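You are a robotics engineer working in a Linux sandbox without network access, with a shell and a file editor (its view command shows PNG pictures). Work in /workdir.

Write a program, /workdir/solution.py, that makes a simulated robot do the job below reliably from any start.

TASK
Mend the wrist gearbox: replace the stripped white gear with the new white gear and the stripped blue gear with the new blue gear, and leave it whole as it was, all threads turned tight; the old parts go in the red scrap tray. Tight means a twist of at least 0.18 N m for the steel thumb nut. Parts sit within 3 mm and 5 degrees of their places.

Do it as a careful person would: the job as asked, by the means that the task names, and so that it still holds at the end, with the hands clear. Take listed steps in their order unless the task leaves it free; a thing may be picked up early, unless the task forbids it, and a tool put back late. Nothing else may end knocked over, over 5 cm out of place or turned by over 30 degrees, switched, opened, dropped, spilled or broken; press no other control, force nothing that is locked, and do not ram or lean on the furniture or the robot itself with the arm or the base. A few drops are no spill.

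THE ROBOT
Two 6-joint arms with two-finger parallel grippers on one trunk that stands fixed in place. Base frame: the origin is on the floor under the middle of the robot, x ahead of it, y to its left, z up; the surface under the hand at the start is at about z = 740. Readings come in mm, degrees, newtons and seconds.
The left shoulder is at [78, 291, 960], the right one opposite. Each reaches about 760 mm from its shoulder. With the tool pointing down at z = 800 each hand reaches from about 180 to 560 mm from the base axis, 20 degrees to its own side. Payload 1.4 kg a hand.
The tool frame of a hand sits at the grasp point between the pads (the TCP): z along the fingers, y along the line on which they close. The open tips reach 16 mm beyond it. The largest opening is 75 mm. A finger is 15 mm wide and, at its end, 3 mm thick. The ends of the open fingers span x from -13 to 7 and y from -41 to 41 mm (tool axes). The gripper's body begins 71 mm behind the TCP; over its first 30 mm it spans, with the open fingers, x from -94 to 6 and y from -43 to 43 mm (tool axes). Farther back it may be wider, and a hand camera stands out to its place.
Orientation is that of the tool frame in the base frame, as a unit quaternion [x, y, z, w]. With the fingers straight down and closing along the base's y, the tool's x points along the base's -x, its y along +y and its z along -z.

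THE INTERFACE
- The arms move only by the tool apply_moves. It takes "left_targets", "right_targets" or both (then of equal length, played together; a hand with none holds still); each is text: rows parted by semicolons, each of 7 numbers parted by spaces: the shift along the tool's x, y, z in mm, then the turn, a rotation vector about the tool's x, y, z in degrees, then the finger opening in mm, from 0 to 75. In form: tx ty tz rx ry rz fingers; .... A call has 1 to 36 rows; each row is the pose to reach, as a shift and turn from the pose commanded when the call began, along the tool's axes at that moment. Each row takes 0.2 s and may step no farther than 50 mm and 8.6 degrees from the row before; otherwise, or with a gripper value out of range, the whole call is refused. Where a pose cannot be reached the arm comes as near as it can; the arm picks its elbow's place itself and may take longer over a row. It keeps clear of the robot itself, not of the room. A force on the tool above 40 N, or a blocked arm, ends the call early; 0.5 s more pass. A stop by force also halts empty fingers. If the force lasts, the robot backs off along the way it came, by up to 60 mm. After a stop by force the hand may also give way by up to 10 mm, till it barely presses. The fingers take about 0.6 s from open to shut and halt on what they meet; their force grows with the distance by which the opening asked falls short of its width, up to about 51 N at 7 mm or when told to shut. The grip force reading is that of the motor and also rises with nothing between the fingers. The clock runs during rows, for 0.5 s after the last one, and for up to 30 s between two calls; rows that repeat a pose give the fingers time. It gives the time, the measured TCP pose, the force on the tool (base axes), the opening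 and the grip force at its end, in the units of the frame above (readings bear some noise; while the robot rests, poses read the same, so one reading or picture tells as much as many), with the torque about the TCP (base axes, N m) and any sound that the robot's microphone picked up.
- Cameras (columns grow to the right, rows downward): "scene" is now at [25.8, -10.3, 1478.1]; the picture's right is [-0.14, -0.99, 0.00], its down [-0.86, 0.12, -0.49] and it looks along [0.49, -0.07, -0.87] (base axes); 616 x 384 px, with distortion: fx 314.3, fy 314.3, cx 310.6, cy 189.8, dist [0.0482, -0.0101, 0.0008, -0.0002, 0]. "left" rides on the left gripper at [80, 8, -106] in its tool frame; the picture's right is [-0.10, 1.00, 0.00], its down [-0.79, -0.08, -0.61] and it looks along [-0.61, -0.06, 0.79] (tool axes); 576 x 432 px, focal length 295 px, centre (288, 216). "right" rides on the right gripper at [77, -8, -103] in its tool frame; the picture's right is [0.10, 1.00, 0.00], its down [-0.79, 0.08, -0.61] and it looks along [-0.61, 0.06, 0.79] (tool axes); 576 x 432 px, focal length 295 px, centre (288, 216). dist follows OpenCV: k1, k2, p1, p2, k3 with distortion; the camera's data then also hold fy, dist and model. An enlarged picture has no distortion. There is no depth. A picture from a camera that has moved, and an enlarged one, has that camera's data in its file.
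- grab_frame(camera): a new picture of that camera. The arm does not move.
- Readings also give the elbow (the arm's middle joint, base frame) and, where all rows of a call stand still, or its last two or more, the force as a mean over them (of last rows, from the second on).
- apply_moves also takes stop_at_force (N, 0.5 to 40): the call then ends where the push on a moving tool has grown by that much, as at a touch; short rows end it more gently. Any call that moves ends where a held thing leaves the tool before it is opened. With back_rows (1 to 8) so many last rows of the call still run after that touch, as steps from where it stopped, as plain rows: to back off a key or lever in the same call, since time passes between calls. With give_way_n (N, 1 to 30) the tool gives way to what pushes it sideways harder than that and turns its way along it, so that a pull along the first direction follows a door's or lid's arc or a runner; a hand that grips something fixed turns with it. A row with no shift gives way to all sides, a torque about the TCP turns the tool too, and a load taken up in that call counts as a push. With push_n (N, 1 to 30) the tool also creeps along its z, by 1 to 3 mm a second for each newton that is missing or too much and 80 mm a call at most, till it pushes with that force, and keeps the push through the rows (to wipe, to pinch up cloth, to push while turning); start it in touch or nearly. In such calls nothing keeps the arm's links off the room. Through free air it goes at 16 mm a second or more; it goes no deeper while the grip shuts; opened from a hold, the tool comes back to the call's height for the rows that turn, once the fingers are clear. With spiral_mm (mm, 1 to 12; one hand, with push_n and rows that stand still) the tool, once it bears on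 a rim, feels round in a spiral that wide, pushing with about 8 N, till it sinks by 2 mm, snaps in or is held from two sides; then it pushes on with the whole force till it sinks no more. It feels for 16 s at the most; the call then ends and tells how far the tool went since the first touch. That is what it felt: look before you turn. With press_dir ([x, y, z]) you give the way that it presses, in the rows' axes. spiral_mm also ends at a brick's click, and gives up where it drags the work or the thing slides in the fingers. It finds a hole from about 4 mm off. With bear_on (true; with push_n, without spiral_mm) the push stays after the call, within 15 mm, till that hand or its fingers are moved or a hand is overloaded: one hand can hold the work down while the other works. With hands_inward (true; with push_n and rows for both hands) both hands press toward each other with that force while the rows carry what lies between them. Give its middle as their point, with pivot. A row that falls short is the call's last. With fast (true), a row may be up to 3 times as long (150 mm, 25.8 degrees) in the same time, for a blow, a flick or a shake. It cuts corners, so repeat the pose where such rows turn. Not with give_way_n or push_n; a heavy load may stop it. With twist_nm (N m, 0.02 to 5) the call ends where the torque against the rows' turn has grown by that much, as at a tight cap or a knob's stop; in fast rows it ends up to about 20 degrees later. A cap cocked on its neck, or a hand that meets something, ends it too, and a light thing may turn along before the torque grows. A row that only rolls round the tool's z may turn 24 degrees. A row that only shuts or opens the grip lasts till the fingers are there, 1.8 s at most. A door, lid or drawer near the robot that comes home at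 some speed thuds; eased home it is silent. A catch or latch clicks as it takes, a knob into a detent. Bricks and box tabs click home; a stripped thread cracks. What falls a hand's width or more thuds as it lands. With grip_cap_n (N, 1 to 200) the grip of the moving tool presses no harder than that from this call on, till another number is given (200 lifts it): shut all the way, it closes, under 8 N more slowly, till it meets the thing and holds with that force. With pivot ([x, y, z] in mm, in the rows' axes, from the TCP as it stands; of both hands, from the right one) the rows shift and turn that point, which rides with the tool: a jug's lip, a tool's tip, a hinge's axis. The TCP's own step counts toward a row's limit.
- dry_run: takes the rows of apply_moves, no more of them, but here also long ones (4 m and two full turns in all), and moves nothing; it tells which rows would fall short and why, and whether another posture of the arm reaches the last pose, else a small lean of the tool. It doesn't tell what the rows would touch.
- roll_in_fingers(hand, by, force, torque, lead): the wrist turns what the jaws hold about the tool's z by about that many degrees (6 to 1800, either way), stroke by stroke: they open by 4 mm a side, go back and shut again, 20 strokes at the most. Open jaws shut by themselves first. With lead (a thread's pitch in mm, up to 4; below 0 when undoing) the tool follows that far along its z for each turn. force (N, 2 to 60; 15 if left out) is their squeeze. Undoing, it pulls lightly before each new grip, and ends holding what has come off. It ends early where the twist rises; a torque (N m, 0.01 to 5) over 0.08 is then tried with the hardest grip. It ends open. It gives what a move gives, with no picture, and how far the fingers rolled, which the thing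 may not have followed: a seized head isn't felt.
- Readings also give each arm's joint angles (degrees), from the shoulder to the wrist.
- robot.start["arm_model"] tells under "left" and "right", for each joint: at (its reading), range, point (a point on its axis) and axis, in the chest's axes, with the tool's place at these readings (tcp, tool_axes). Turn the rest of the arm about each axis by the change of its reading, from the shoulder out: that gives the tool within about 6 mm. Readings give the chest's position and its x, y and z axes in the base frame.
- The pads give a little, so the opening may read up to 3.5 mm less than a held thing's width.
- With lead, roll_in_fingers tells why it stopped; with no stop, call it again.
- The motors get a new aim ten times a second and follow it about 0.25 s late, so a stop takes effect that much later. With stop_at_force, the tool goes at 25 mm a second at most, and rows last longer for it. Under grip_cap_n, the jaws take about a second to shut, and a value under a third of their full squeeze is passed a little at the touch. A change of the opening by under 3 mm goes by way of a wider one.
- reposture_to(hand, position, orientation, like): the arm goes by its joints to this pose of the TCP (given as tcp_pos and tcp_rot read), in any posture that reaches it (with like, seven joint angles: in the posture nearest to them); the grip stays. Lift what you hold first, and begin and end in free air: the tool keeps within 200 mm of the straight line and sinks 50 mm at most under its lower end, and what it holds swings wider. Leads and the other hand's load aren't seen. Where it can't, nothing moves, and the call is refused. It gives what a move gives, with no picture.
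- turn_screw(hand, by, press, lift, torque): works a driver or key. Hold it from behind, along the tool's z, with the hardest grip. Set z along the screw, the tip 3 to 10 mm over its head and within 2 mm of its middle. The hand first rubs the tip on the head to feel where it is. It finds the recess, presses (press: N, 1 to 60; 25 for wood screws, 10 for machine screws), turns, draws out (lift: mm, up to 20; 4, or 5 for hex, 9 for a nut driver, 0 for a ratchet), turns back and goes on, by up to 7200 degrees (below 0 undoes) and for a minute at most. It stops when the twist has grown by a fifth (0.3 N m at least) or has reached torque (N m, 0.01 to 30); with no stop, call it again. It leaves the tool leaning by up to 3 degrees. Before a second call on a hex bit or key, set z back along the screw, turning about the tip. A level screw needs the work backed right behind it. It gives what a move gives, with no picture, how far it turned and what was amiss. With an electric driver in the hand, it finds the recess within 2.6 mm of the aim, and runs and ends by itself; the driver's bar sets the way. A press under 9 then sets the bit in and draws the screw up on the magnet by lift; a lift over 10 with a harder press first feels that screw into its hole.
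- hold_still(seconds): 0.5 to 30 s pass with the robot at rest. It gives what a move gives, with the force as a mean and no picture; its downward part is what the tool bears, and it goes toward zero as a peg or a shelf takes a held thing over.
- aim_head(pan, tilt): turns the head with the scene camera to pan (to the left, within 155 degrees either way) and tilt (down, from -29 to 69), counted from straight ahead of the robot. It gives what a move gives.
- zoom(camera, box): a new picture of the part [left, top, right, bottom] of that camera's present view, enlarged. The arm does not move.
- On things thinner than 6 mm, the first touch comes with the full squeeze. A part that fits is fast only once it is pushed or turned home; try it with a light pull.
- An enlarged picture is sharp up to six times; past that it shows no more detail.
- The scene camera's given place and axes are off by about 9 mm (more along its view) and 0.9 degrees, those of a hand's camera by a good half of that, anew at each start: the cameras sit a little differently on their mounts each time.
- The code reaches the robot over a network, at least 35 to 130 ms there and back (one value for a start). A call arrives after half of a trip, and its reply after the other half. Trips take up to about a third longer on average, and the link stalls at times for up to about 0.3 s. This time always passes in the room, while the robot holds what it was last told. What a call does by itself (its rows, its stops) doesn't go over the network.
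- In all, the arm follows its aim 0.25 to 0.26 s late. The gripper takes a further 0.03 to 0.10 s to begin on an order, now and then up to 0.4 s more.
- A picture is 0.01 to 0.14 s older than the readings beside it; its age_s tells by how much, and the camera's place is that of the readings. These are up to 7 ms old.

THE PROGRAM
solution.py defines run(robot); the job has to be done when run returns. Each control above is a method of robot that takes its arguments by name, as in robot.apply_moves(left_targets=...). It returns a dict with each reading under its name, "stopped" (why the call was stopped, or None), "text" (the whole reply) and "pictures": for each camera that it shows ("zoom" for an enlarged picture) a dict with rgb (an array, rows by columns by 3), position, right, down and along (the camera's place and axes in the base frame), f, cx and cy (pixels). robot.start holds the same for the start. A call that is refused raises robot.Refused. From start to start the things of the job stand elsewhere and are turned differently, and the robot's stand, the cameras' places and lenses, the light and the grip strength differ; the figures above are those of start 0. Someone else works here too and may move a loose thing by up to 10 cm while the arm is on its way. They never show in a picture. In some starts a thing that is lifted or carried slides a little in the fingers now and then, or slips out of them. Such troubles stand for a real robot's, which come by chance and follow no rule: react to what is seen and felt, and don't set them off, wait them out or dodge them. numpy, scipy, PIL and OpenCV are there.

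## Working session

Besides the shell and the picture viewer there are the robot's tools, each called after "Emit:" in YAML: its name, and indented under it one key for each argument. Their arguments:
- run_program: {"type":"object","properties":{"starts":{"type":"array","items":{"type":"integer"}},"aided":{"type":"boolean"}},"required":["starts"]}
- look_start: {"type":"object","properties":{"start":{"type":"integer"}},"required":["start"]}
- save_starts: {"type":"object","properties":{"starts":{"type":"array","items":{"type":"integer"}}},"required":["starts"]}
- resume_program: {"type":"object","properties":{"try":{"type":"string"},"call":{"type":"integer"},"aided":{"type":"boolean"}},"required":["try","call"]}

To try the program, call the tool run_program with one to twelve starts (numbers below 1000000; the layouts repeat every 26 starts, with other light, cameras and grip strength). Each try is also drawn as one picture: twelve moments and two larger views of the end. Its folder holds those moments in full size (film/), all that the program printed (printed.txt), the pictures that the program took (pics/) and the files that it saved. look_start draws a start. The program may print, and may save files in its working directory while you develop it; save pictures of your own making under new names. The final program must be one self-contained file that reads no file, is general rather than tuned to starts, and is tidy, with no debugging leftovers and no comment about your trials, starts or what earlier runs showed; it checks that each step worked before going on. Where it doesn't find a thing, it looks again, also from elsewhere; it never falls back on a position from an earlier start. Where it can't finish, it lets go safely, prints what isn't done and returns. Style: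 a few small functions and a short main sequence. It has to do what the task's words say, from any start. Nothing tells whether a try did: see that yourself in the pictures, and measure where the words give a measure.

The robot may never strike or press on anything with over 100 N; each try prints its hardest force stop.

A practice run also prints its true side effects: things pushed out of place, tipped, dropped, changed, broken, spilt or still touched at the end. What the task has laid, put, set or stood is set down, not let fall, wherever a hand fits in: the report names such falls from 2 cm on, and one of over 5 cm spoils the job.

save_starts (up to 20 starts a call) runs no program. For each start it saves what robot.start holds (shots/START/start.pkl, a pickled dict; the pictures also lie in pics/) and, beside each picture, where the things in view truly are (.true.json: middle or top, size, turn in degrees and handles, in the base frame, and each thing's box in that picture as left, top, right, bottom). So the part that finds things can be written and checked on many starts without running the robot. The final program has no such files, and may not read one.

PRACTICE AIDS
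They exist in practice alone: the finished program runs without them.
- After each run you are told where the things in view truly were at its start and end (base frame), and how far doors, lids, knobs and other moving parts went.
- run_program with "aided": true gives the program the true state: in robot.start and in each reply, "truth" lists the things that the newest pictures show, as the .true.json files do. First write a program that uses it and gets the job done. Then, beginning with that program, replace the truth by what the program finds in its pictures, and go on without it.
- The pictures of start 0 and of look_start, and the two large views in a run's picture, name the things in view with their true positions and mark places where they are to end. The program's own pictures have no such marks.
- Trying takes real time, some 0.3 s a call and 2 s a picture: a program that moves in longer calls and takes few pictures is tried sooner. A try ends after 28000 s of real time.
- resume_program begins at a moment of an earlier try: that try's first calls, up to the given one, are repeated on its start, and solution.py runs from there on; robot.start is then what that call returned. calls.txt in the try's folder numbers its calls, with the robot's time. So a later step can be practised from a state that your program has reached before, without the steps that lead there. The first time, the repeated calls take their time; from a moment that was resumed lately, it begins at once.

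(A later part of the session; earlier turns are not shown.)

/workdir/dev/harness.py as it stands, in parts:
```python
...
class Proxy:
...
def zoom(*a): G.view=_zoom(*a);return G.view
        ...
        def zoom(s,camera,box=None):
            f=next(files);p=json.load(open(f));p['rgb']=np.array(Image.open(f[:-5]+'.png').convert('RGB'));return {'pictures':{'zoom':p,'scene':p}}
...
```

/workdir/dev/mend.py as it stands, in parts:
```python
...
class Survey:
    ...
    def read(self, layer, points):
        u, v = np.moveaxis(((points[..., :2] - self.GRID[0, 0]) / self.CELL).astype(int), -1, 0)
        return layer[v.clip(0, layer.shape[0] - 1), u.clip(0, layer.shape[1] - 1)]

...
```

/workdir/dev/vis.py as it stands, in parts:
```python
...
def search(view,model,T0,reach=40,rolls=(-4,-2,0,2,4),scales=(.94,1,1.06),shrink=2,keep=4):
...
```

```bash
cd /workdir && cut -c1-230 runs/036_start550/log.txt | sed -n '/==== STEP/,$p' | head -120; cat runs/034_start550/printed.txt | head -30; cat runs/034_start803/printed.txt | head -30; cat runs/034_start776/printed.txt
```

```text
 334   578 ==== STEP 11 fit the brass gear real 65
 334   578 > hunt brass gear
 335   582   . r app 17 104 -456 -107 4 1 9 50  => [ 218.  -469.   948.7] o 49.7 F [-0.  2. -2.] Mz -0.03 e126 
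 340   584 see scene brass gear 0.22 [495.5 -66.9 794.7] lean [-1.8 -0.7] d [-5.2  8.9 -4.3 -1.8 -0.7  2.4] est-true [ 107.7 -107.2   54.7]
 341   584 look_round scene brass gear [365.7  41. ] 7s 0.76 [386.2  40.  760.1] tip 179 est-true [-0.5  0.2  0.1]
 342   584 look_round scene brass gear [386.2  40. ] 12s 0.76 [386.2  40.  760.1] tip 179 est-true [-0.6  0.2  0.1]
 342   584 note brass gear loose tip 179 [([377.0, 35.0, 750.0], 180)]
 342   584 > pick brass gear gearbox
 342   584 plan left 2s tilt 47 head -66 slope 0.00 needed -131 width 46
 343   603   . l app 12 -6 -435 70 47 -19 67 70  => [372.1  48.3 900.6] o 69.7 F [-3.  2.  0.] Mz -0.02 e125 
 344   605   . l app 5 67 2 60 -0 -0 0 70  => [373.3  45.9 810.5] o 69.7 F [-0.  0.  1.] Mz 0.0 e133 
 346   606 see left brass gear 0.69 [386.9  36.3 758.9] lean [-119.2  134.2] d [  0.7  -3.7  -1.1   0.3  -0.1 -12.1] est-true [ 0.1 -3.5 -1.1]
 347   608   . l app 1 10 -0 13 -0 0 0 60  => [374.4  42.8 793.4] o 59.6 F [ 1.  0. -1.] Mz 0.0 e133 
 348   610   . l app 8 22 1 20 -0 -0 0 60 {'stop_at_force': 8} => [373.5  43.5 764. ] o 59.6 F [ 2. -0.  2.] Mz 0.05 e134 
 349   611   . l app 1 -0 -0 0 0 -0 0 0  => [373.6  43.6 764.1] o 46.7 F [-1. -0. -0.] Mz -0.01 e134 
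 349   611 > draw_off left brass gear
 350   615   . l app 16 -58 -1 -52 0 -0 0 0 {'stop_at_force': 20} => [371.5  45.1 838.2] o 46.7 F [-0. -1. -2.] Mz 0.01 e130 
 350   615 < draw_off brass gear to seat [-114.8  114.5   34.3 -170.    56.3    1. ]
 350   615 > put left gearbox
 350   615 > lay_aside left
 350   615 > set_down left
 351   617   . l app 3 -47 -1 -42 0 -0 0 0  => [369.6  46.4 900.4] o 46.7 F [ 1. -0. -3.] Mz -0.06 e125 
 352   620   . l app 14 -19 18 31 2 85 67 0  => [402.3  14.8 895.2] o 46.7 F [-4.  7. -1.] Mz 0.04 e52 
 353   622   . l app 4 -59 2 57 -0 -0 -0 0  => [403.9  16.4 812.4] o 46.7 F [1. 1. 0.] Mz 0.0 e58 
 355   623 see left brass gear 0.56 [415.3  20.2 806.5] lean [-37.7  81.2] d [ 0.3  0.   0.9 -0.3  0.1  0. ] est-true [-0.5 -0.   2.1]
 356   626   . l app 16 -44 1 42 0 0 0 0 {'stop_at_force': 8} => [401.5  15.3 779.7] o 46.7 F [ 1. -2. -2.] Mz 0.06 e57 stopped in row 10 (left hand)
 357   627   . l app 7 -16 2 19 -0 2 0 0 {'stop_at_force': 12} => [402.5  14.9 779.3] o 46.7 F [-0. -0.  5.] Mz 0.18 e57 stopped in row 4 (left hand)
 358   629   . l app 7 -17 1 19 -0 1 -1 0 {'stop_at_force': 17} => [402.3  13.5 779.6] o 46.7 F [-2.  1.  2.] Mz -0.03 e55 stopped in row 6 (left hand)
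 358   629 > release left loose
 359   630   . l app 1 -0 0 0 -0 -0 0 60  => [402.5  13.9 779.4] o 59.8 F [-2.  3.  2.] Mz 0.04 e55 
 360   631   . l app 4 32 -2 -31 -0 0 -0 60  => [402.4  14.3 822. ] o 59.8 F [-0.  0. -0.] Mz -0.02 e55 
 362   632 see left brass gear 0.16 [423.6  24.  775.4] lean [-40.1  58.5] d [ 9.9  6.7  1.4 11.2 -9.3 -1. ] est-true [ -8.  -25.   28.8]
 362   632 > hunt brass gear
 363   634   . l app 3 54 -4 -52 -0 0 -0 60  => [400.5  16.8 896.3] o 59.8 F [ 2. -4. -1.] Mz -0.03 e52 
 364   635   . l rep 1   => [400.5  17.1 895.7] o 59.8 F [ 3. -6. -1.] Mz 0.02 e52 
 365   640   . l app 21 191 -411 153 31 -33 -145 60  => [237.2 461.7 948.6] o 59.8 F [-1. -0.  0.] Mz 0.03 e125 
 370   641 see scene brass gear 0.22 [495.4 -66.8 794.6] lean [-1.4 -0.7] d [-5.3  8.9 -4.4 -1.4 -0.7  2.3] est-true [  56.6 -123.3   54.6]
 371   641 look_round scene brass gear [416.7  48.8] 9s 0.72 [437.1  56.3 760.1] tip 179 est-true [-0.6  0.1  0.1]
 372   641 look_round scene brass gear [437.1  56.3] 10s 0.72 [437.1  56.3 760.1] tip 179 est-true [-0.5  0.1  0.1]
 372   641 note brass gear loose tip 179 [([428.0, 51.0, 750.0], 180)]
 372   641 > pick brass gear gearbox
 372   641 plan left 2s tilt 47 head -18 slope 0.00 needed -131 width 46
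 373   660   . l app 12 -50 -437 90 19 -23 29 70  => [418.4  56.6 897.1] o 69.7 F [-3.  2.  0.] Mz 0.05 e122 
 374   662   . l app 5 66 1 62 0 -0 -0 70  => [418.   54.  805.5] o 69.7 F [-0. -0.  2.] Mz -0.01 e129 
 376   663 see left brass gear 0.68 [436.5  53.8 759.1] lean [  37.2 -175.9] d [-0.5 -2.5 -0.9  0.2  0.3 -0. ] est-true [-1.2 -2.4 -0.9]
 377   664   . l app 1 11 -2 11 -0 0 0 60  => [418.3  52.5 790.4] o 59.8 F [0. 0. 3.] Mz -0.01 e129 
 378   666   . l app 8 22 0 21 0 -0 -0 60 {'stop_at_force': 8} => [419.5  54.6 761.4] o 59.8 F [-3.  2.  2.] Mz -0.02 e130 
 379   668   . l app 1 0 -0 -0 0 -0 0 0  => [419.6  55.  761.5] o 46.7 F [ 1. -2.  0.] Mz -0.02 e130 
 379   668 > draw_off left brass gear
 380   671   . l app 16 -56 -1 -53 -0 -0 0 0 {'stop_at_force': 20} => [415.8  56.2 834.9] o 46.7 F [-0.  0. -4.] Mz -0.02 e127 
 380   671 < draw_off brass gear to seat [ -66.7  131.2   33.8 -113.  -137.9   -0.1]
 380   671 > put left gearbox
 380   671 > lay_aside left
 380   671 > set_down left
 381   673   . l app 3 -47 -1 -44 -0 -0 0 0  => [415.9  55.8 900.6] o 46.7 F [-1.  0. -3.] Mz -0.02 e120 
 382   677   . l app 17 5 -40 4 1 62 118 0  => [403.3  16.  894.3] o 46.7 F [ 2. -5. -2.] Mz 0.04 e54 
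 383   678   . l app 4 -59 1 58 -0 -0 -0 0  => [402.8  14.1 812.8] o 46.7 F [ 0.  1. -1.] Mz -0.01 e58 
 385   680 see left brass gear 0.54 [414.   17.4 806.5] lean [-79.5  35.5] d [ 1.6 -0.6  0.2 -0.5 -0.3 -0.1] est-true [-1.7 -1.9  2.2]
 386   683   . l app 16 -43 -1 42 0 0 0 0 {'stop_at_force': 8} => [402.3  16.9 774.1] o 46.7 F [-0. -1.  0.] Mz -0.04 e59 stopped in row 12 (left hand)
 387   685   . l app 5 -13 2 14 -0 1 -0 0 {'stop_at_force': 12} => [405.1  15.1 772.1] o 46.7 F [ 2. -6.  2.] Mz 0.2 e56 stopped in row 5 (left hand)
 388   687   . l app 5 -12 -1 12 -0 -0 -1 0 {'stop_at_force': 17} => [405.3  15.2 772.8] o 46.7 F [ 3. -6.  3.] Mz 0.21 e56 stopped in row 5 (left hand)
 388   687 > release left loose
 389   688   . l app 1 0 0 0 -0 -0 -0 60  => [405.   14.5 773.3] o 59.6 F [ 0. -0.  1.] Mz 0.04 e56 
 390   689   . l app 4 32 -1 -31 -0 -0 -0 60  => [404.4  17.1 813.3] o 59.6 F [-2.  2.  1.] Mz 0.03 e57 
 392   690 see left brass gear 0.13 [418.7  24.  767.8] lean [-70.   37.7] d [ 2.3  5.4  1.   4.6 -2.9 -0.3] est-true [-12.8 -24.6  19.7]
 392   690 > hunt brass gear
 393   692   . l app 3 61 -2 -58 -0 -0 -0 60  => [403.6  17.3 896.2] o 59.6 F [ 1. -1. -2.] Mz -0.06 e53 
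 394   693   . l rep 1   => [403.8  17.7 895.8] o 59.6 F [ 2. -3. -0.] Mz 0.0 e53 
 395   698   . l app 20 206 -408 144 31 -31 -144 60  => [235.5 462.9 950.4] o 59.6 F [-1. -1. -1.] Mz 0.01 e125 
 400   698 see scene brass gear 0.22 [495.4 -66.9 794.5] lean [-1.6 -0.5] d [-5.3  8.9 -4.5 -1.6 -0.5  2.3] est-true [  56.6 -123.3   54.5]
 401   698 look_round scene brass gear [416.7  48.8] 10s 0.73 [437.   56.4 760. ] tip 179 est-true [-0.7  0.2  0. ]
 402   698 look_round scene brass gear [437.   56.4] 11s 0.72 [437.   56.4 760. ] tip 179 est-true [-0.6  0.2  0. ]
 402   698 note brass gear loose tip 179 [([428.0, 51.0, 750.0], 180)]
 402   698 > pick brass gear gearbox
 402   698 plan left 2s tilt 47 head -20 slope 0.00 needed -131 width 46
 403   718   . l app 12 -50 -437 90 20 -23 30 70  => [419.   54.6 897.2] o 69.7 F [-2.  3.  1.] Mz -0.05 e122 
 404   719   . l app 5 66 1 62 0 -0 -0 70  => [419.4  54.2 808.4] o 69.7 F [-1.  1.  1.] Mz 0.03 e129 
 406   720 see left brass gear 0.63 [437.3  55.4 758.9] lean [-147.5  102.6] d [ 0.3 -1.  -1.1  0.3  0.2  0.3] est-true [-0.4 -0.8 -1.1]
 407   722   . l app 1 11 -1 11 -0 0 0 60  => [419.9  54.5 793.3] o 59.6 F [-1. -1.  1.] Mz 0.01 e129 
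 408   724   . l app 8 22 0 20 0 -0 -0 60 {'stop_at_force': 8} => [419.   53.5 762.6] o 59.6 F [-0. -0.  2.] Mz -0.02 e130 
 409   725   . l app 1 -0 0 0 -0 -0 0 0  => [419.2  54.7 762.5] o 46.7 F [ 0.  1. -1.] Mz 0.01 e130 
 409   725 > draw_off left brass gear
 410   729   . l app 16 -57 -1 -53 -0 -0 0 0 {'stop_at_force': 20} => [417.2  57.6 836.8] o 46.7 F [ 0.  0. -4.] Mz -0.02 e127 
 410   729 < draw_off brass gear to seat [ -64.2  134.5   34.5 -170.7   55.2    1.8]
 410   729 > put left gearbox
 410   729 > lay_aside left
 410   729 > set_down left
 411   731   . l app 3 -45 -1 -42 -0 -0 0 0  => [416.7  57.2 898.5] o 46.7 F [-0.  0. -4.] Mz 0.02 e121 
 412   735   . l app 17 4 -43 2 1 64 116 0  => [401.5  15.2 893.5] o 46.7 F [-4.  8. -1.] Mz 0.0 e51 
 413   736   . l app 4 -59 2 57 -0 -0 -0 0  => [402.1  14.4 812.1] o 46.7 F [-0.  2. -1.] Mz 0.01 e56 
 415   737 see left brass gear 0.55 [413.7  18.2 805.6] lean [-88.8  11.4] d [-0.5  0.4  0.3 -0.4 -0.4 -0.2] est-true [-1.1 -1.   2.3]
 416   741   . l app 16 -43 2 42 0 -0 0 0 {'stop_at_force': 8} => [403.2  14.9 772.6] o 46.7 F [ 2. -8.  0.] Mz 0.18 e55 stopped in row 14 (left hand)
 417   743   . l app 5 -12 -0 13 0 0 0 0 {'stop_at_force': 12} => [402.8  16.  772.3] o 46.7 F [ 2. -4.  1.] Mz 0.13 e56 stopped in row 4 (left hand)
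 418   744   . l app 5 -12 1 12 0 -0 -0 0 {'stop_at_force': 17} => [402.   16.5 773.2] o 46.7 F [ 0. -3.  3.] Mz -0.15 e54 stopped in row 5 (left hand)
 418   744 > release left loose
 419   745   . l app 1 -0 0 -0 0 -0 0 60  => [403.1  16.4 772.6] o 59.8 F [ 1. -4.  1.] Mz 0.05 e54 
 420   747   . l app 4 33 -2 -31 -0 -0 0 60  => [402.4  16.  815.9] o 59.8 F [ 4. -7. -4.] Mz -0.05 e55 
 422   748 see left brass gear 0.10 [416.7  28.6 768.4] lean [-85.8  17.6] d [ 3.2  8.1  1.6  0.3  0.8 -1.3] est-true [-18.8 -28.8  19.3]
 422   748 > hunt brass gear
 423   749   . l app 3 60 -3 -57 -0 -0 0 60  => [401.2  18.7 897.2] o 59.8 F [ 3. -4.  0.] Mz 0.05 e52 
 424   750   . l rep 1   => [401.3  19.1 897.1] o 59.8 F [ 1. -1. -1.] Mz -0.01 e52 
 425   755   . l app 20 205 -403 150 30 -32 -144 60  => [237.2 463.6 947.6] o 59.8 F [-0. -1. -1.] Mz 0.04 e126 
 430   756 see scene brass gear 0.22 [495.2 -66.8 794.5] lean [-1.4 -0.3] d [-5.5  8.9 -4.5 -1.4 -0.3  1.8] est-true [  52.5 -132.3   54.5]
 431   756 look_round scene brass gear [418.7  60.5] 10s 0.73 [440.8  66.  760.1] tip 179 est-true [-0.7  0.7  0.1]
 432   756 look_round scene brass gear [440.9  66. ] 12s 0.74 [440.7  66.  760.1] tip 179 est-true [-0.8  0.8  0.1]
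 432   756 note brass gear loose tip 179 [([432.0, 60.0, 750.0], 180)]
 432   756 > pick brass gear gearbox
 432   756 plan left 2s tilt 48 head -25 slope 0.01 needed -131 width 46
 433   776   . l app 12 -56 -428 92 23 -23 35 70  => [424.   64.  897.6] o 69.7 F [-3.  2.  0.] Mz -0.02 e123 
 434   778   . l app 5 67 1 61 0 -0 -0 70  => [423.7  65.7 809.2] o 69.7 F [ 0. -1.  0.] Mz 0.02 e131 
 436   779 see left brass gear 0.63 [441.5  64.8 758.7] lean [-137.   116.1] d [ 0.8 -1.3 -1.4  0.4  0.3  0.2] est-true [-0.1 -0.4 -1.3]
 437   780   . l app 1 11 -1 12 -0 0 0 60  => [424.7  65.4 792.9] o 59.8 F [-0. -1.  1.] Mz 0.03 e131 
 438   783   . l app 8 22 0 20 0 -0 -0 60 {'stop_at_force': 8} => [424.2  65.5 761.4] o 59.8 F [-2.  3.  2.] Mz -0.01 e131 
 439   784   . l app 1 -0 0 0 0 0 -0 0  => [424.9  65.4 761.9] o 46.7 F [ 1. -1. -0.] Mz 0.03 e131 
 439   784 > draw_off left brass gear
 440   788   . l app 16 -57 -1 -53 0 0 -0 0 {'stop_at_force': 20} => [421.8  67.5 835.3] o 46.7 F [ 1. -1. -4.] Mz -0.01 e129 
 440   788 < draw_off brass gear to seat [ -61.   143.1   33.3 -167.9   62.8    1.9]
 440   788 > put left gearbox
 440   788 > lay_aside left
 440   788 > set_down left
the brass gear slipped out of the fingers
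the right arm was stopped: stopped in row 1 (right hand): the held thing left the tool; the commanded pose is now the measured one
the brass gear does not come to stand
the brass gear does not come to stand
the brass gear does not come to stand
the brass gear does not come to stand
the brass gear does not come to stand
the brass gear does not come to stand
the brass gear does not come to stand
the brass gear does not come to stand
the brass gear does not come to stand
the brass gear does not come to stand
the brass gear does not come to stand
the brass gear does not come to stand
Stopped: the brass gear cannot be brought to the gearbox. Not done: fit the brass gear; fit the bearing bar; screw the left thumb nut on; screw the right thumb nut on.
the brass gear does not come to stand
the brass gear does not come to stand
the fingers missed the left thumb nut
the left thumb nut does not find its pin
the left thumb nut does not find its pin
the left thumb nut does not find its pin
the left thumb nut does not find its pin
the left thumb nut does not find its pin
the left thumb nut does not find its pin
the left thumb nut does not find its pin
the left thumb nut does not find its pin
the left thumb nut does not find its pin
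the left thumb nut does not find its pin
the left thumb nut does not find its pin
the left thumb nut does not find its pin
the left thumb nut does not find its pin
the left thumb nut does not find its pin
Stopped: the left thumb nut cannot be brought to the gearbox. Not done: screw the left thumb nut on; screw the right thumb nut on.
the brass gear slipped out of the fingers
the left arm was stopped: stopped in row 3 (left hand): the held thing left the tool; the commanded pose is now the measured one
Stopped: no hand can take the brass gear. Not done: take the brass gear off; scrap the stripped blue gear; scrap the stripped white gear; fit the new white gear; fit the new blue gear; fit the brass gear; fit the bearing bar; screw the left thumb nut on; screw the right thumb nut on.
```

```bash
cd /workdir && sed -n '370,400p' runs/034_start803/calls.txt | cut -c1-260; cat dev/ed.py; cat dev/tile.py
```

```text
370 639.5 s apply_moves
371 644.4 s apply_moves
372 649.4 s apply_moves
373 654.2 s apply_moves
374 659.1 s apply_moves
375 663.8 s apply_moves
376 669.1 s apply_moves
377 674.6 s apply_moves
378 679.5 s apply_moves
379 684.4 s apply_moves
380 689.2 s apply_moves
381 694.1 s apply_moves
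382 699.5 s apply_moves
383 704.4 s apply_moves
384 709.1 s apply_moves
385 714.0 s apply_moves
386 715.0 s apply_moves
387 716.2 s apply_moves
388 717.2 s apply_moves
389 721.5 s apply_moves
390 722.6 s aim_head
391 722.7 s grab_frame
392 722.8 s zoom
393 723.0 s zoom
394 723.1 s zoom
395 723.9 s zoom
396 733.1 s zoom
397 744.0 s apply_moves
398 745.6 s apply_moves
399 746.8 s hold_still
400 746.9 s zoom
class Ed:
    def __init__(s,f): s.f=f;s.s=open(f).read()
    def __call__(s,a,b,n=1):
        assert s.s.count(a)==n,(s.s.count(a),a)
        s.s=s.s.replace(a,b)
    def between(s,a,b,new):
        assert s.s.count(a)==1,(s.s.count(a),a)
        i=s.s.index(a);j=s.s.index(b,i+1);s.s=s.s[:i]+new+s.s[j:]
    def save(s): open(s.f,'w').write(s.s)
import sys
from PIL import Image, ImageDraw
def tile(files,out,cols=2,scale=1.0,label=True):
    ims=[Image.open(f).convert('RGB') if isinstance(f,str) else Image.fromarray(f) for f in files]
    ims=[i.resize((int(i.width*scale),int(i.height*scale)),Image.LANCZOS) for i in ims]
    w=max(i.width for i in ims);h=max(i.height for i in ims)
    rows=(len(ims)+cols-1)//cols
    o=Image.new('RGB',(w*cols,h*rows))
    for k,i in enumerate(ims):
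        if label and isinstance(files[k],str):
            ImageDraw.Draw(i).text((2,2),'/'.join(files[k].split('/')[-3::2]),fill=(255,255,0))
        o.paste(i,((k%cols)*w,(k//cols)*h))
    o.save(out)
if __name__=='__main__':
    tile(sys.argv[4:],sys.argv[1],int(sys.argv[2]),float(sys.argv[3]))
```

```bash
cd /workdir && cat > solution.py <<'EOF'
def run(robot):
    def show(tag, r):
        print(tag, r['clock'], [(h, r[h + '_opening'], r[h + '_finger_force'], r[h + '_tcp_pos'], r[h + '_ft_force']) for h in ('left', 'right')], r['stopped'])
        print('   ', [l for l in r['text'].split('\n') if not l.startswith(('left', 'right', 'chest', 'head', 'clock'))])
    show('start', robot.start)
    show('hold', robot.hold_still(seconds=0.5))
    show('hold', robot.hold_still(seconds=0.5))
    for c in ('left', 'right'):
        r = robot.grab_frame(camera=c)
        print([(t['name'], t['centre'], t['tilt']) for t in r['truth'] if 'nut' in t['name']])
EOF
```

```text
(no output)
```

Emit:
resume_program:
  try: "034_start803"
  call: 386
  aided: true

```text
start 803: the program ran to its end; ended at 718 s after 4 calls; force stops 0; side effects: gear nut0 is still touched; picture: runs/037_start803/film.png
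truly, at the start (base frame, mm): white gear middle [561.0, 195.0, 759.0], turned 28.0 degrees; blue gear middle [406.0, 109.0, 755.0], turned -82.0 degrees; brass gear middle [490.0, -82.0, 809.0], turned -90.0 degrees; bearing bar middle [490.0, -50.0, 824.0], turned -90.0 degrees; steel thumb nut middle [490.0, 38.0, 835.0], turned -90.0 degrees; steel thumb nut middle [490.0, -138.0, 835.0], turned -90.0 degrees; stripped white gear middle [490.0, -19.0, 800.0], turned -90.0 degrees; stripped blue gear middle [490.0, -50.0, 804.0], turned -90.0 degrees; red scrap tray top [490.0, -340.0, 744.0], turned -90.0 degrees; red scrap tray middle [490.0, -340.0, 754.0], turned -90.0 degrees
truly, at the end (base frame, mm): white gear middle [490.0, -19.0, 800.0], turned 20.0 degrees; blue gear middle [490.0, -50.0, 804.0], turned -96.0 degrees; brass gear middle [490.0, -82.0, 809.0], turned -77.0 degrees; bearing bar middle [490.0, -51.0, 824.0], turned -90.0 degrees; steel thumb nut middle [490.0, 38.0, 837.0], turned -89.0 degrees; steel thumb nut middle [373.0, 32.0, 747.0], turned 120.0 degrees; stripped white gear middle [489.0, -369.0, 763.0], turned -119.0 degrees; stripped blue gear middle [489.0, -310.0, 759.0], turned -108.0 degrees; red scrap tray top [490.0, -340.0, 744.0], turned -90.0 degrees; leaflet middle [719.0, -185.0, 873.0], turned -108.0 degrees; red scrap tray middle [490.0, -340.0, 754.0], turned -90.0 degrees
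start 715.0 [('left', 0.0, 39.5, [478.5, 37.9, 843.4], [-4.4, -7.2, 2.7]), ('right', 42.6, 0.1, [232.0, -451.8, 948.1], [-0.3, 0.7, 0.6])] None
    []
hold 716.1 [('left', 0.0, 39.7, [478.5, 37.9, 843.4], [-2.9, -7.7, 2.7]), ('right', 42.6, 0.2, [232.0, -451.8, 948.1], [0.2, -0.3, -1.0])] None
    []
hold 717.2 [('left', 0.0, 40.0, [478.5, 37.9, 843.4], [-3.9, -8.0, 2.9]), ('right', 42.6, 0.0, [232.0, -451.8, 948.1], [0.6, 0.7, -0.1])] None
    []
[('steel thumb nut', [490.0, 38.0, 837.0], 0), ('steel thumb nut', [373.0, 32.0, 747.0], 0)]
[('steel thumb nut', [490.0, 38.0, 837.0], 0)]
```

```bash
cd /workdir && ls runs/037_start803 runs/037_start803/pics | tail -20; f=$(ls runs/037_start803/pics/*left.png | tail -1); python3 dev/tile.py /tmp/a.png 2 1.3 $f runs/037_start803/film/$(ls runs/037_start803/film | tail -1); sed -n '355,372p' runs/034_start803/calls.txt
```

```text
runs/037_start803:
calls.txt
film
film.png
pics
printed.txt
solution.py

runs/037_start803/pics:
437_left.json
437_left.png
438_right.json
438_right.png
355 615.4 s apply_moves
356 616.8 s apply_moves
357 618.0 s hold_still
358 618.1 s zoom
359 620.3 s apply_moves
360 621.3 s apply_moves
361 622.4 s apply_moves
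362 623.5 s hold_still
363 623.6 s grab_frame
364 623.7 s zoom
365 626.3 s apply_moves
366 627.7 s apply_moves
367 628.8 s apply_moves
368 629.8 s apply_moves
369 634.6 s apply_moves
370 639.5 s apply_moves
371 644.4 s apply_moves
372 649.4 s apply_moves
```

View /tmp/a.png

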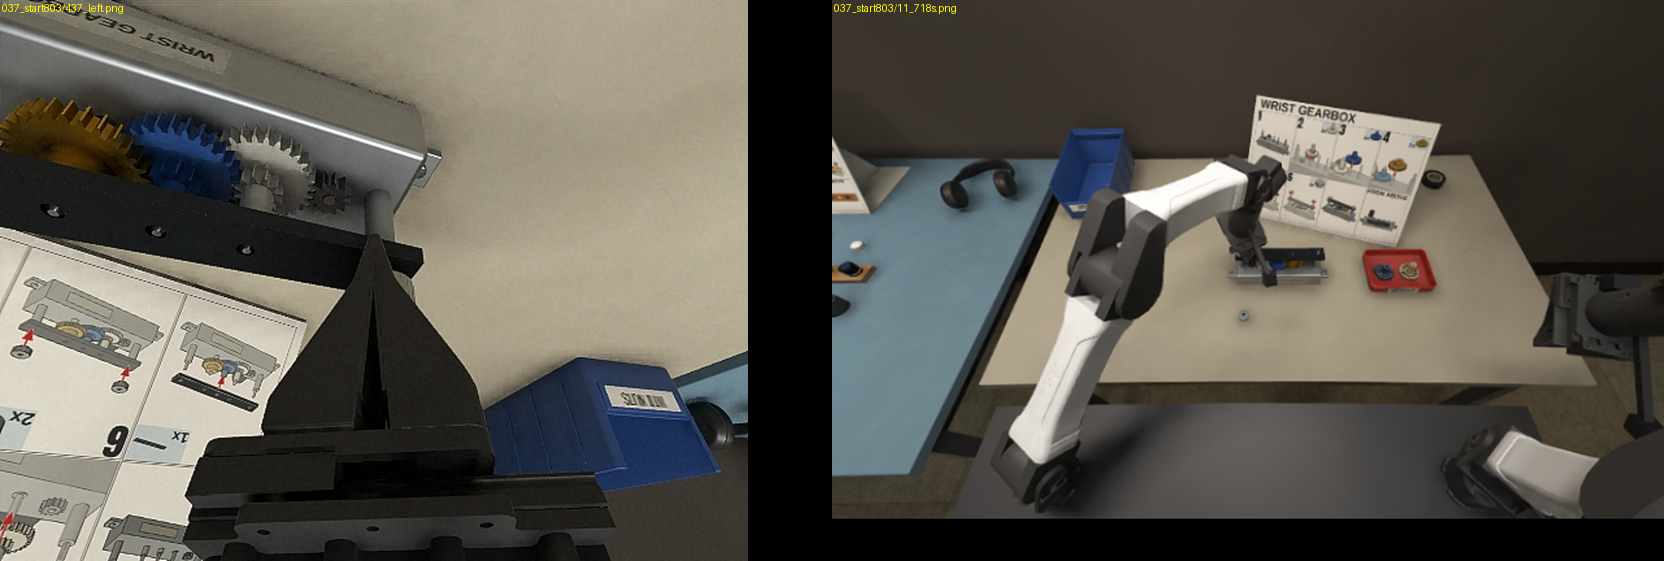

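```bash
cd /workdir && cat > solution.py <<'EOF'
def run(robot):
    def show(tag, r):
        print(tag, r['clock'], [(h, r[h + '_opening'], r[h + '_finger_force'], r[h + '_tcp_pos'], r[h + '_tcp_rot'], r[h + '_ft_force'], r[h + '_joint angles']) for h in ('left',)], r['stopped'])
    show('start', robot.start)
    r = robot.zoom(camera='left', box=[188, 120, 388, 270])
    print([(t['name'], t['centre'], t['tilt']) for t in r['truth'] if 'nut' in t['name']])
    for o in (32, 28, 24, 20, 10):
        show('o%d' % o, robot.apply_moves(left_targets='0 0 0 0 0 0 %d' % o))
        robot.zoom(camera='left', box=[188, 120, 388, 270])
EOF
for f in runs/028*/log.txt runs/027*/log.txt; do awk '/> tighten/{n=0;on=1} /twist_nm/{if(on)n++} /==== STEP|done/{if(on)printf "%d ",n;on=0}' $f; done
```

```text
1 1 1 1 1 1 1 1 1 1 1 1 1 1 1 1 1 1 1 1 1 1 1 1 
```

Emit:
resume_program:
  try: "034_start803"
  call: 385
  aided: true

```text
start 803: the program ran to its end; ended at 720 s after 11 calls; force stops 0; side effects: gear nut0 is still touched; picture: runs/038_start803/film.png
truly, at the start (base frame, mm): white gear middle [561.0, 195.0, 759.0], turned 28.0 degrees; blue gear middle [406.0, 109.0, 755.0], turned -82.0 degrees; brass gear middle [490.0, -82.0, 809.0], turned -90.0 degrees; bearing bar middle [490.0, -50.0, 824.0], turned -90.0 degrees; steel thumb nut middle [490.0, 38.0, 835.0], turned -90.0 degrees; steel thumb nut middle [490.0, -138.0, 835.0], turned -90.0 degrees; stripped white gear middle [490.0, -19.0, 800.0], turned -90.0 degrees; stripped blue gear middle [490.0, -50.0, 804.0], turned -90.0 degrees; red scrap tray top [490.0, -340.0, 744.0], turned -90.0 degrees; red scrap tray middle [490.0, -340.0, 754.0], turned -90.0 degrees
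truly, at the end (base frame, mm): white gear middle [490.0, -19.0, 800.0], turned 20.0 degrees; blue gear middle [490.0, -50.0, 804.0], turned -96.0 degrees; brass gear middle [490.0, -82.0, 809.0], turned -77.0 degrees; bearing bar middle [490.0, -51.0, 824.0], turned -90.0 degrees; steel thumb nut middle [490.0, 38.0, 837.0], turned -111.0 degrees; steel thumb nut middle [373.0, 32.0, 747.0], turned 120.0 degrees; stripped white gear middle [489.0, -369.0, 763.0], turned -119.0 degrees; stripped blue gear middle [489.0, -310.0, 759.0], turned -108.0 degrees; red scrap tray top [490.0, -340.0, 744.0], turned -90.0 degrees; leaflet middle [719.0, -185.0, 873.0], turned -108.0 degrees; red scrap tray middle [490.0, -340.0, 754.0], turned -90.0 degrees
start 714.0 [('left', 37.6, 0.1, [477.2, 47.3, 842.9], [-0.271, 0.951, 0.082, 0.126], [0.5, -5.7, 3.3], [32.5, 57.7, 0.0, 48.9, 70.6, 107.1, 63.9])] None
[('steel thumb nut', [490.0, 38.0, 837.0], 0), ('steel thumb nut', [373.0, 32.0, 747.0], 0)]
o32 715.2 [('left', 31.5, 0.0, [498.3, 48.6, 843.8], [-0.284, 0.941, 0.077, 0.168], [-6.0, 4.3, -0.1], [32.2, 58.2, 0.0, 48.0, 67.4, 110.4, 64.6])] None
o28 716.2 [('left', 27.5, 0.0, [498.7, 48.5, 843.4], [-0.287, 0.94, 0.076, 0.17], [1.7, -1.2, 0.6], [32.2, 58.1, 0.0, 48.4, 67.0, 110.5, 65.0])] None
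o24 717.6 [('left', 25.0, 7.4, [499.3, 48.0, 843.6], [-0.287, 0.94, 0.073, 0.169], [-3.5, 1.8, -0.8], [32.1, 58.2, 0.0, 48.2, 67.0, 110.2, 64.9])] None
o20 718.8 [('left', 24.6, 33.0, [499.1, 47.5, 843.7], [-0.286, 0.94, 0.074, 0.169], [-3.4, 2.5, 0.3], [32.2, 58.4, 0.0, 47.7, 67.4, 110.3, 64.9])] None
o10 719.7 [('left', 24.4, 49.9, [499.0, 47.5, 843.5], [-0.286, 0.94, 0.074, 0.171], [-3.1, 0.9, 0.1], [32.2, 58.1, 0.0, 48.4, 66.8, 110.4, 64.9])] None
```

```bash
cd /workdir && cat > /tmp/lag.py <<'EOF'
import glob,re,numpy as np
for f in sorted(glob.glob('runs/02[5-8]*/log.txt')):
    L=open(f).read().split('\n');out=[]
    pos=lambda l:np.array(re.search(r'=> \[(.*?)\]',l).group(1).split(),float)
    for i,l in enumerate(L):
        if '> spin' in l:
            j=i+1;P=[]
            while "'fast'" in L[j]: P.append(pos(L[j]));j+=1
            k=j
            while '=>' not in L[k]: k+=1
            if len(P)>4:
                d=np.linalg.norm(np.array(P)-pos(L[k]),axis=1)
                t=(float(L[j-1].split()[1])-float(L[i+1].split()[1]))/(len(P)-1)
                out.append('%s%s n%s %.1fs med%.0f max%.0f'%(L[i+1].split()[3],re.search(r' e(\d+)',L[i+1]).group(0),L[i+1].split()[5],t,np.median(d),d.max()))
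    if out: print(f[5:-8],' | '.join(out))
EOF
python3 /tmp/lag.py; grep -A22 '> spin' runs/028_start8/log.txt | tail -24 | cut -c1-170
```

```text
025_start12 l e59 n19 4.8s med3 max6 | r e74 n19 4.8s med3 max6 | l e57 n19 4.9s med3 max5 | r e74 n19 4.8s med3 max5
025_start13 l e81 n19 4.8s med2 max6 | r e57 n19 4.8s med3 max5
025_start19 l e56 n19 4.8s med3 max6 | r e80 n19 4.8s med2 max5 | l e56 n19 4.8s med3 max5
027_start14 l e55 n19 4.9s med2 max5 | r e82 n19 4.8s med3 max6 | l e52 n19 4.9s med4 max5 | r e80 n19 4.8s med3 max5
027_start15 l e84 n19 4.9s med3 max6 | r e60 n19 4.9s med3 max6 | l e81 n19 4.9s med3 max6 | r e59 n19 4.9s med3 max5
027_start20 r e67 n19 4.8s med2 max5 | r e90 n19 4.8s med3 max6 | r e65 n19 4.8s med3 max6 | r e87 n19 4.8s med2 max5
027_start21 l e63 n19 4.8s med4 max7 | r e78 n19 4.8s med2 max5 | l e62 n19 4.8s med3 max7 | r e78 n19 4.8s med3 max5
028_start10 l e55 n19 4.8s med2 max6 | r e75 n19 4.8s med3 max6 | l e53 n19 4.8s med2 max5 | r e71 n19 4.8s med5 max6
028_start11 l e86 n19 4.8s med3 max6 | r e61 n19 4.8s med2 max5 | l e84 n19 4.8s med2 max6 | r e59 n19 4.8s med4 max6
028_start18 r e67 n19 4.9s med3 max6 | r e90 n19 4.8s med2 max6 | r e66 n19 4.9s med4 max6 | r e88 n19 4.9s med3 max6
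028_start22 l e77 n19 4.8s med3 max6 | r e56 n19 4.8s med3 max6 | l e76 n19 4.8s med3 max5 | r e56 n19 4.8s med3 max5
028_start23 l e45 n19 4.8s med4 max7 | r e78 n19 4.9s med3 max6 | l e51 n19 4.8s med3 max7 | r e78 n19 4.9s med3 max5
028_start24 l e56 n19 4.9s med3 max6 | r e80 n19 4.9s med3 max7 | l e57 n19 4.9s med5 max7 | r e80 n19 4.9s med4 max7
028_start25 l e77 n19 4.9s med3 max6 | r e57 n19 4.9s med5 max6 | l e76 n19 4.9s med3 max5 | r e55 n19 4.9s med3 max6
028_start8 r e61 n19 4.8s med4 max8 | r e91 n19 4.8s med4 max6 | r e60 n19 4.9s med5 max7 | r e90 n19 4.9s med3 max5
--
 470   799 > spin -1 5.9
 471   804   . r app 19 0 0 0 -0 -0 0 38 {'fast': True} => [ 488.1 -190.3  861.1] o 38.4 F [-3. -1. -0.] Mz 0.02 e90 
 472   809   . r app 19 0 0 0 -0 0 0 38 {'fast': True} => [ 488.8 -190.8  860.9] o 38.1 F [-3.  0. -0.] Mz 0.01 e90 
 473   814   . r app 19 0 0 0 -0 0 0 38 {'fast': True} => [ 488.6 -190.4  860.3] o 38.1 F [ 3.  0. -0.] Mz -0.03 e90 
 474   819   . r app 19 0 0 0 -0 0 0 38 {'fast': True} => [ 487.7 -190.7  860.2] o 38.4 F [-1. -0.  0.] Mz 0.0 e90 
 475   824   . r app 19 0 0 0 -0 0 0 38 {'fast': True} => [ 488.6 -191.   860.1] o 38.1 F [ 0. -0. -0.] Mz -0.01 e90 
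 476   828   . r app 19 0 0 0 -0 0 0 38 {'fast': True} => [ 488.6 -190.6  860. ] o 38.1 F [-4. -0. -1.] Mz -0.05 e90 
 477   833   . r app 19 0 0 0 -0 0 0 38 {'fast': True} => [ 489.1 -191.1  859.6] o 38.1 F [-2. -0. -0.] Mz 0.03 e90 
 478   838   . r app 19 0 0 0 -0 0 0 38 {'fast': True} => [ 488.2 -190.6  859. ] o 38.1 F [-2.  0. -0.] Mz -0.07 e90 
 479   843   . r app 19 0 0 0 -0 0 0 38 {'fast': True} => [ 488.4 -190.1  858.3] o 38.1 F [-4.  0. -0.] Mz -0.06 e90 
 480   848   . r app 19 0 0 0 -0 0 0 38 {'fast': True} => [ 489.9 -190.9  859.6] o 38.4 F [-2. -0.  0.] Mz -0.02 e90 
 481   853   . r app 19 0 0 0 -0 0 0 38 {'fast': True} => [ 488.6 -190.7  858.2] o 38.1 F [2. 2. 0.] Mz -0.04 e90 
 482   858   . r app 19 0 0 0 -0 0 0 38 {'fast': True} => [ 488.3 -190.2  857.6] o 38.4 F [-4.  0. -0.] Mz -0.03 e91 
 483   862   . r app 19 0 0 0 -0 0 0 38 {'fast': True} => [ 488.5 -190.5  857.4] o 38.4 F [-5.  1.  0.] Mz -0.03 e90 
 484   867   . r app 19 0 0 0 -0 0 0 38 {'fast': True} => [ 488.8 -190.5  857.5] o 38.4 F [-4.  0.  0.] Mz -0.01 e90 
 485   872   . r app 19 0 0 0 -0 0 0 38 {'fast': True} => [ 488.4 -190.7  857. ] o 38.4 F [ 2. -0. -0.] Mz -0.07 e90 
 486   877   . r app 19 0 0 0 -0 0 0 38 {'fast': True} => [ 489.  -191.   855.8] o 38.4 F [-5. -0. -1.] Mz -0.03 e90 
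 487   882   . r app 19 0 0 0 -0 0 0 38 {'fast': True} => [ 489.  -190.   856.9] o 38.4 F [-4. -0.  0.] Mz 0.0 e91 
 487   882 > tighten
 488   882   . r app 1 -0 0 0 0 0 -0 0  => [ 488.3 -190.1  856.4] o 24.2 F [-4.  1. -1.] Mz 0.0 e90 
 489   887   . r app 20 -11 4 6 44 -2 112 0 {'twist_nm': 0.22} => [ 487.7 -177.7  855.7] o 24.2 F [-3. -2. -0.] Mz 0.02 e91 
 490   888   . r app 1 0 -0 0 -0 0 0 38  => [ 487.  -177.9  854.6] o 38.4 F [2. 1. 1.] Mz -0.01 e91 
 491   892   . r app 16 -9 -8 3 -44 2 -112 38  => [ 489.  -190.5  856. ] o 38.4 F [-3.  0. -0.] Mz -0.01 e90 
```

```bash
cd /workdir && python3 dev/tile.py /tmp/a.png 3 0.9 $(ls runs/038_start803/pics/*zoom*.png | head -6); ls runs/038_start803/pics
```

```text
434_zoom.json
434_zoom.png
436_zoom.json
436_zoom.png
438_zoom.json
438_zoom.png
440_zoom.json
440_zoom.png
442_zoom.json
442_zoom.png
444_zoom.json
444_zoom.png
```

View /tmp/a.png

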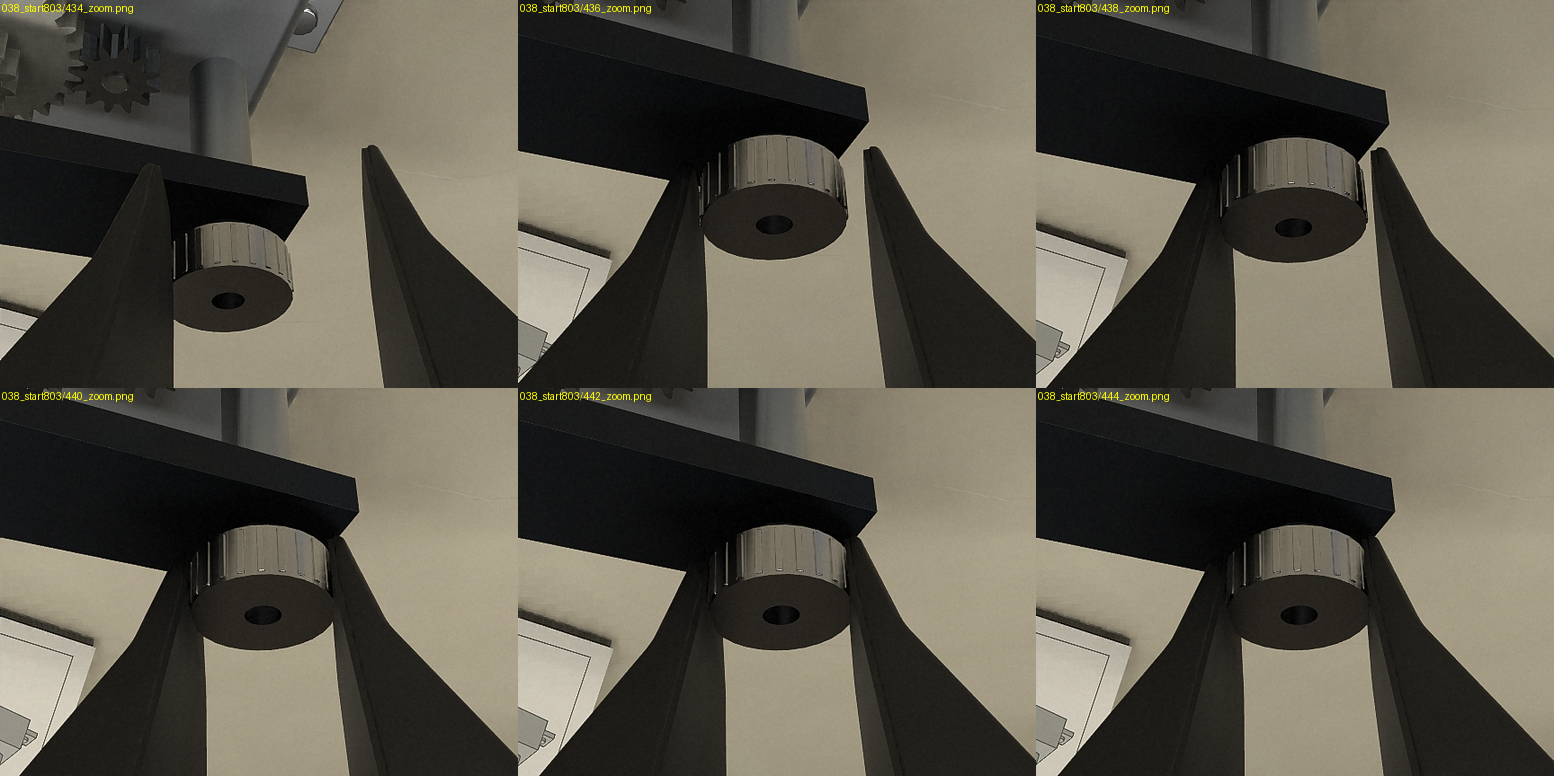

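```bash
cd /workdir && ls runs/034_start803/pics/*.png | awk -F/ '{print $NF}' | tr '\n' ' ' | tail -c 1500; sed -n '386,412p' runs/034_start803/calls.txt | tr '\n' ';'
```

```text
30_left.png 031_zoom.png 036_zoom.png 038_right.png 039_zoom.png 043_right.png 044_zoom.png 047_right.png 048_zoom.png 055_left.png 056_zoom.png 097_zoom.png 1033_zoom.png 1034_left.png 1035_zoom.png 103_zoom.png 1101_zoom.png 1102_left.png 1103_zoom.png 111_right.png 112_zoom.png 1170_zoom.png 1171_left.png 1172_zoom.png 1239_zoom.png 1240_left.png 1241_zoom.png 1304_zoom.png 1305_left.png 1306_zoom.png 1378_zoom.png 1379_left.png 1380_zoom.png 1448_zoom.png 1453_zoom.png 150_zoom.png 155_zoom.png 162_right.png 163_zoom.png 171_zoom.png 177_zoom.png 183_right.png 184_zoom.png 193_zoom.png 198_zoom.png 205_right.png 206_zoom.png 214_zoom.png 220_zoom.png 225_zoom.png 232_right.png 233_zoom.png 241_zoom.png 246_zoom.png 252_zoom.png 259_zoom.png 270_zoom.png 271_left.png 272_zoom.png 283_zoom.png 290_zoom.png 299_zoom.png 300_right.png 301_zoom.png 311_zoom.png 317_zoom.png 326_zoom.png 327_right.png 328_zoom.png 342_zoom.png 348_zoom.png 358_zoom.png 359_right.png 360_zoom.png 372_zoom.png 378_zoom.png 388_zoom.png 389_left.png 390_zoom.png 402_zoom.png 407_left.png 408_zoom.png 438_scene.png 439_zoom.png 440_zoom.png 441_zoom.png 442_zoom.png 443_zoom.png 447_zoom.png 456_zoom.png 457_left.png 458_zoom.png 527_zoom.png 528_left.png 529_zoom.png 598_zoom.png 599_left.png 600_zoom.png 670_zoom.png 671_left.png 672_zoom.png 746_zoom.png 747_left.png 748_zoom.png 815_zoom.png 816_left.png 817_zoom.png 891_zoom.png 892_left.png 893_zoom.png 961_zoom.png 962_left.png 963_zoom.png 386 715.0 s apply_moves;387 716.2 s apply_moves;388 717.2 s apply_moves;389 721.5 s apply_moves;390 722.6 s aim_head;391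 722.7 s grab_frame;392 722.8 s zoom;393 723.0 s zoom;394 723.1 s zoom;395 723.9 s zoom;396 733.1 s zoom;397 744.0 s apply_moves;398 745.6 s apply_moves;399 746.8 s hold_still;400 746.9 s zoom;401 748.5 s apply_moves;402 750.7 s apply_moves;403 751.7 s apply_moves;404 753.4 s apply_moves;405 755.0 s apply_moves;406 756.5 s apply_moves;407 757.6 s apply_moves;408 758.7 s hold_still;409 758.8 s zoom;410 759.1 s grab_frame;411 759.2 s zoom;412 760.5 s apply_moves;
```

```bash
cd /workdir/runs/034_start803/pics && python3 ../../../dev/tile.py /tmp/a.png 3 0.9 439_zoom.png 440_zoom.png 441_zoom.png 442_zoom.png 443_zoom.png 447_zoom.png
```

```text
(no output)
```

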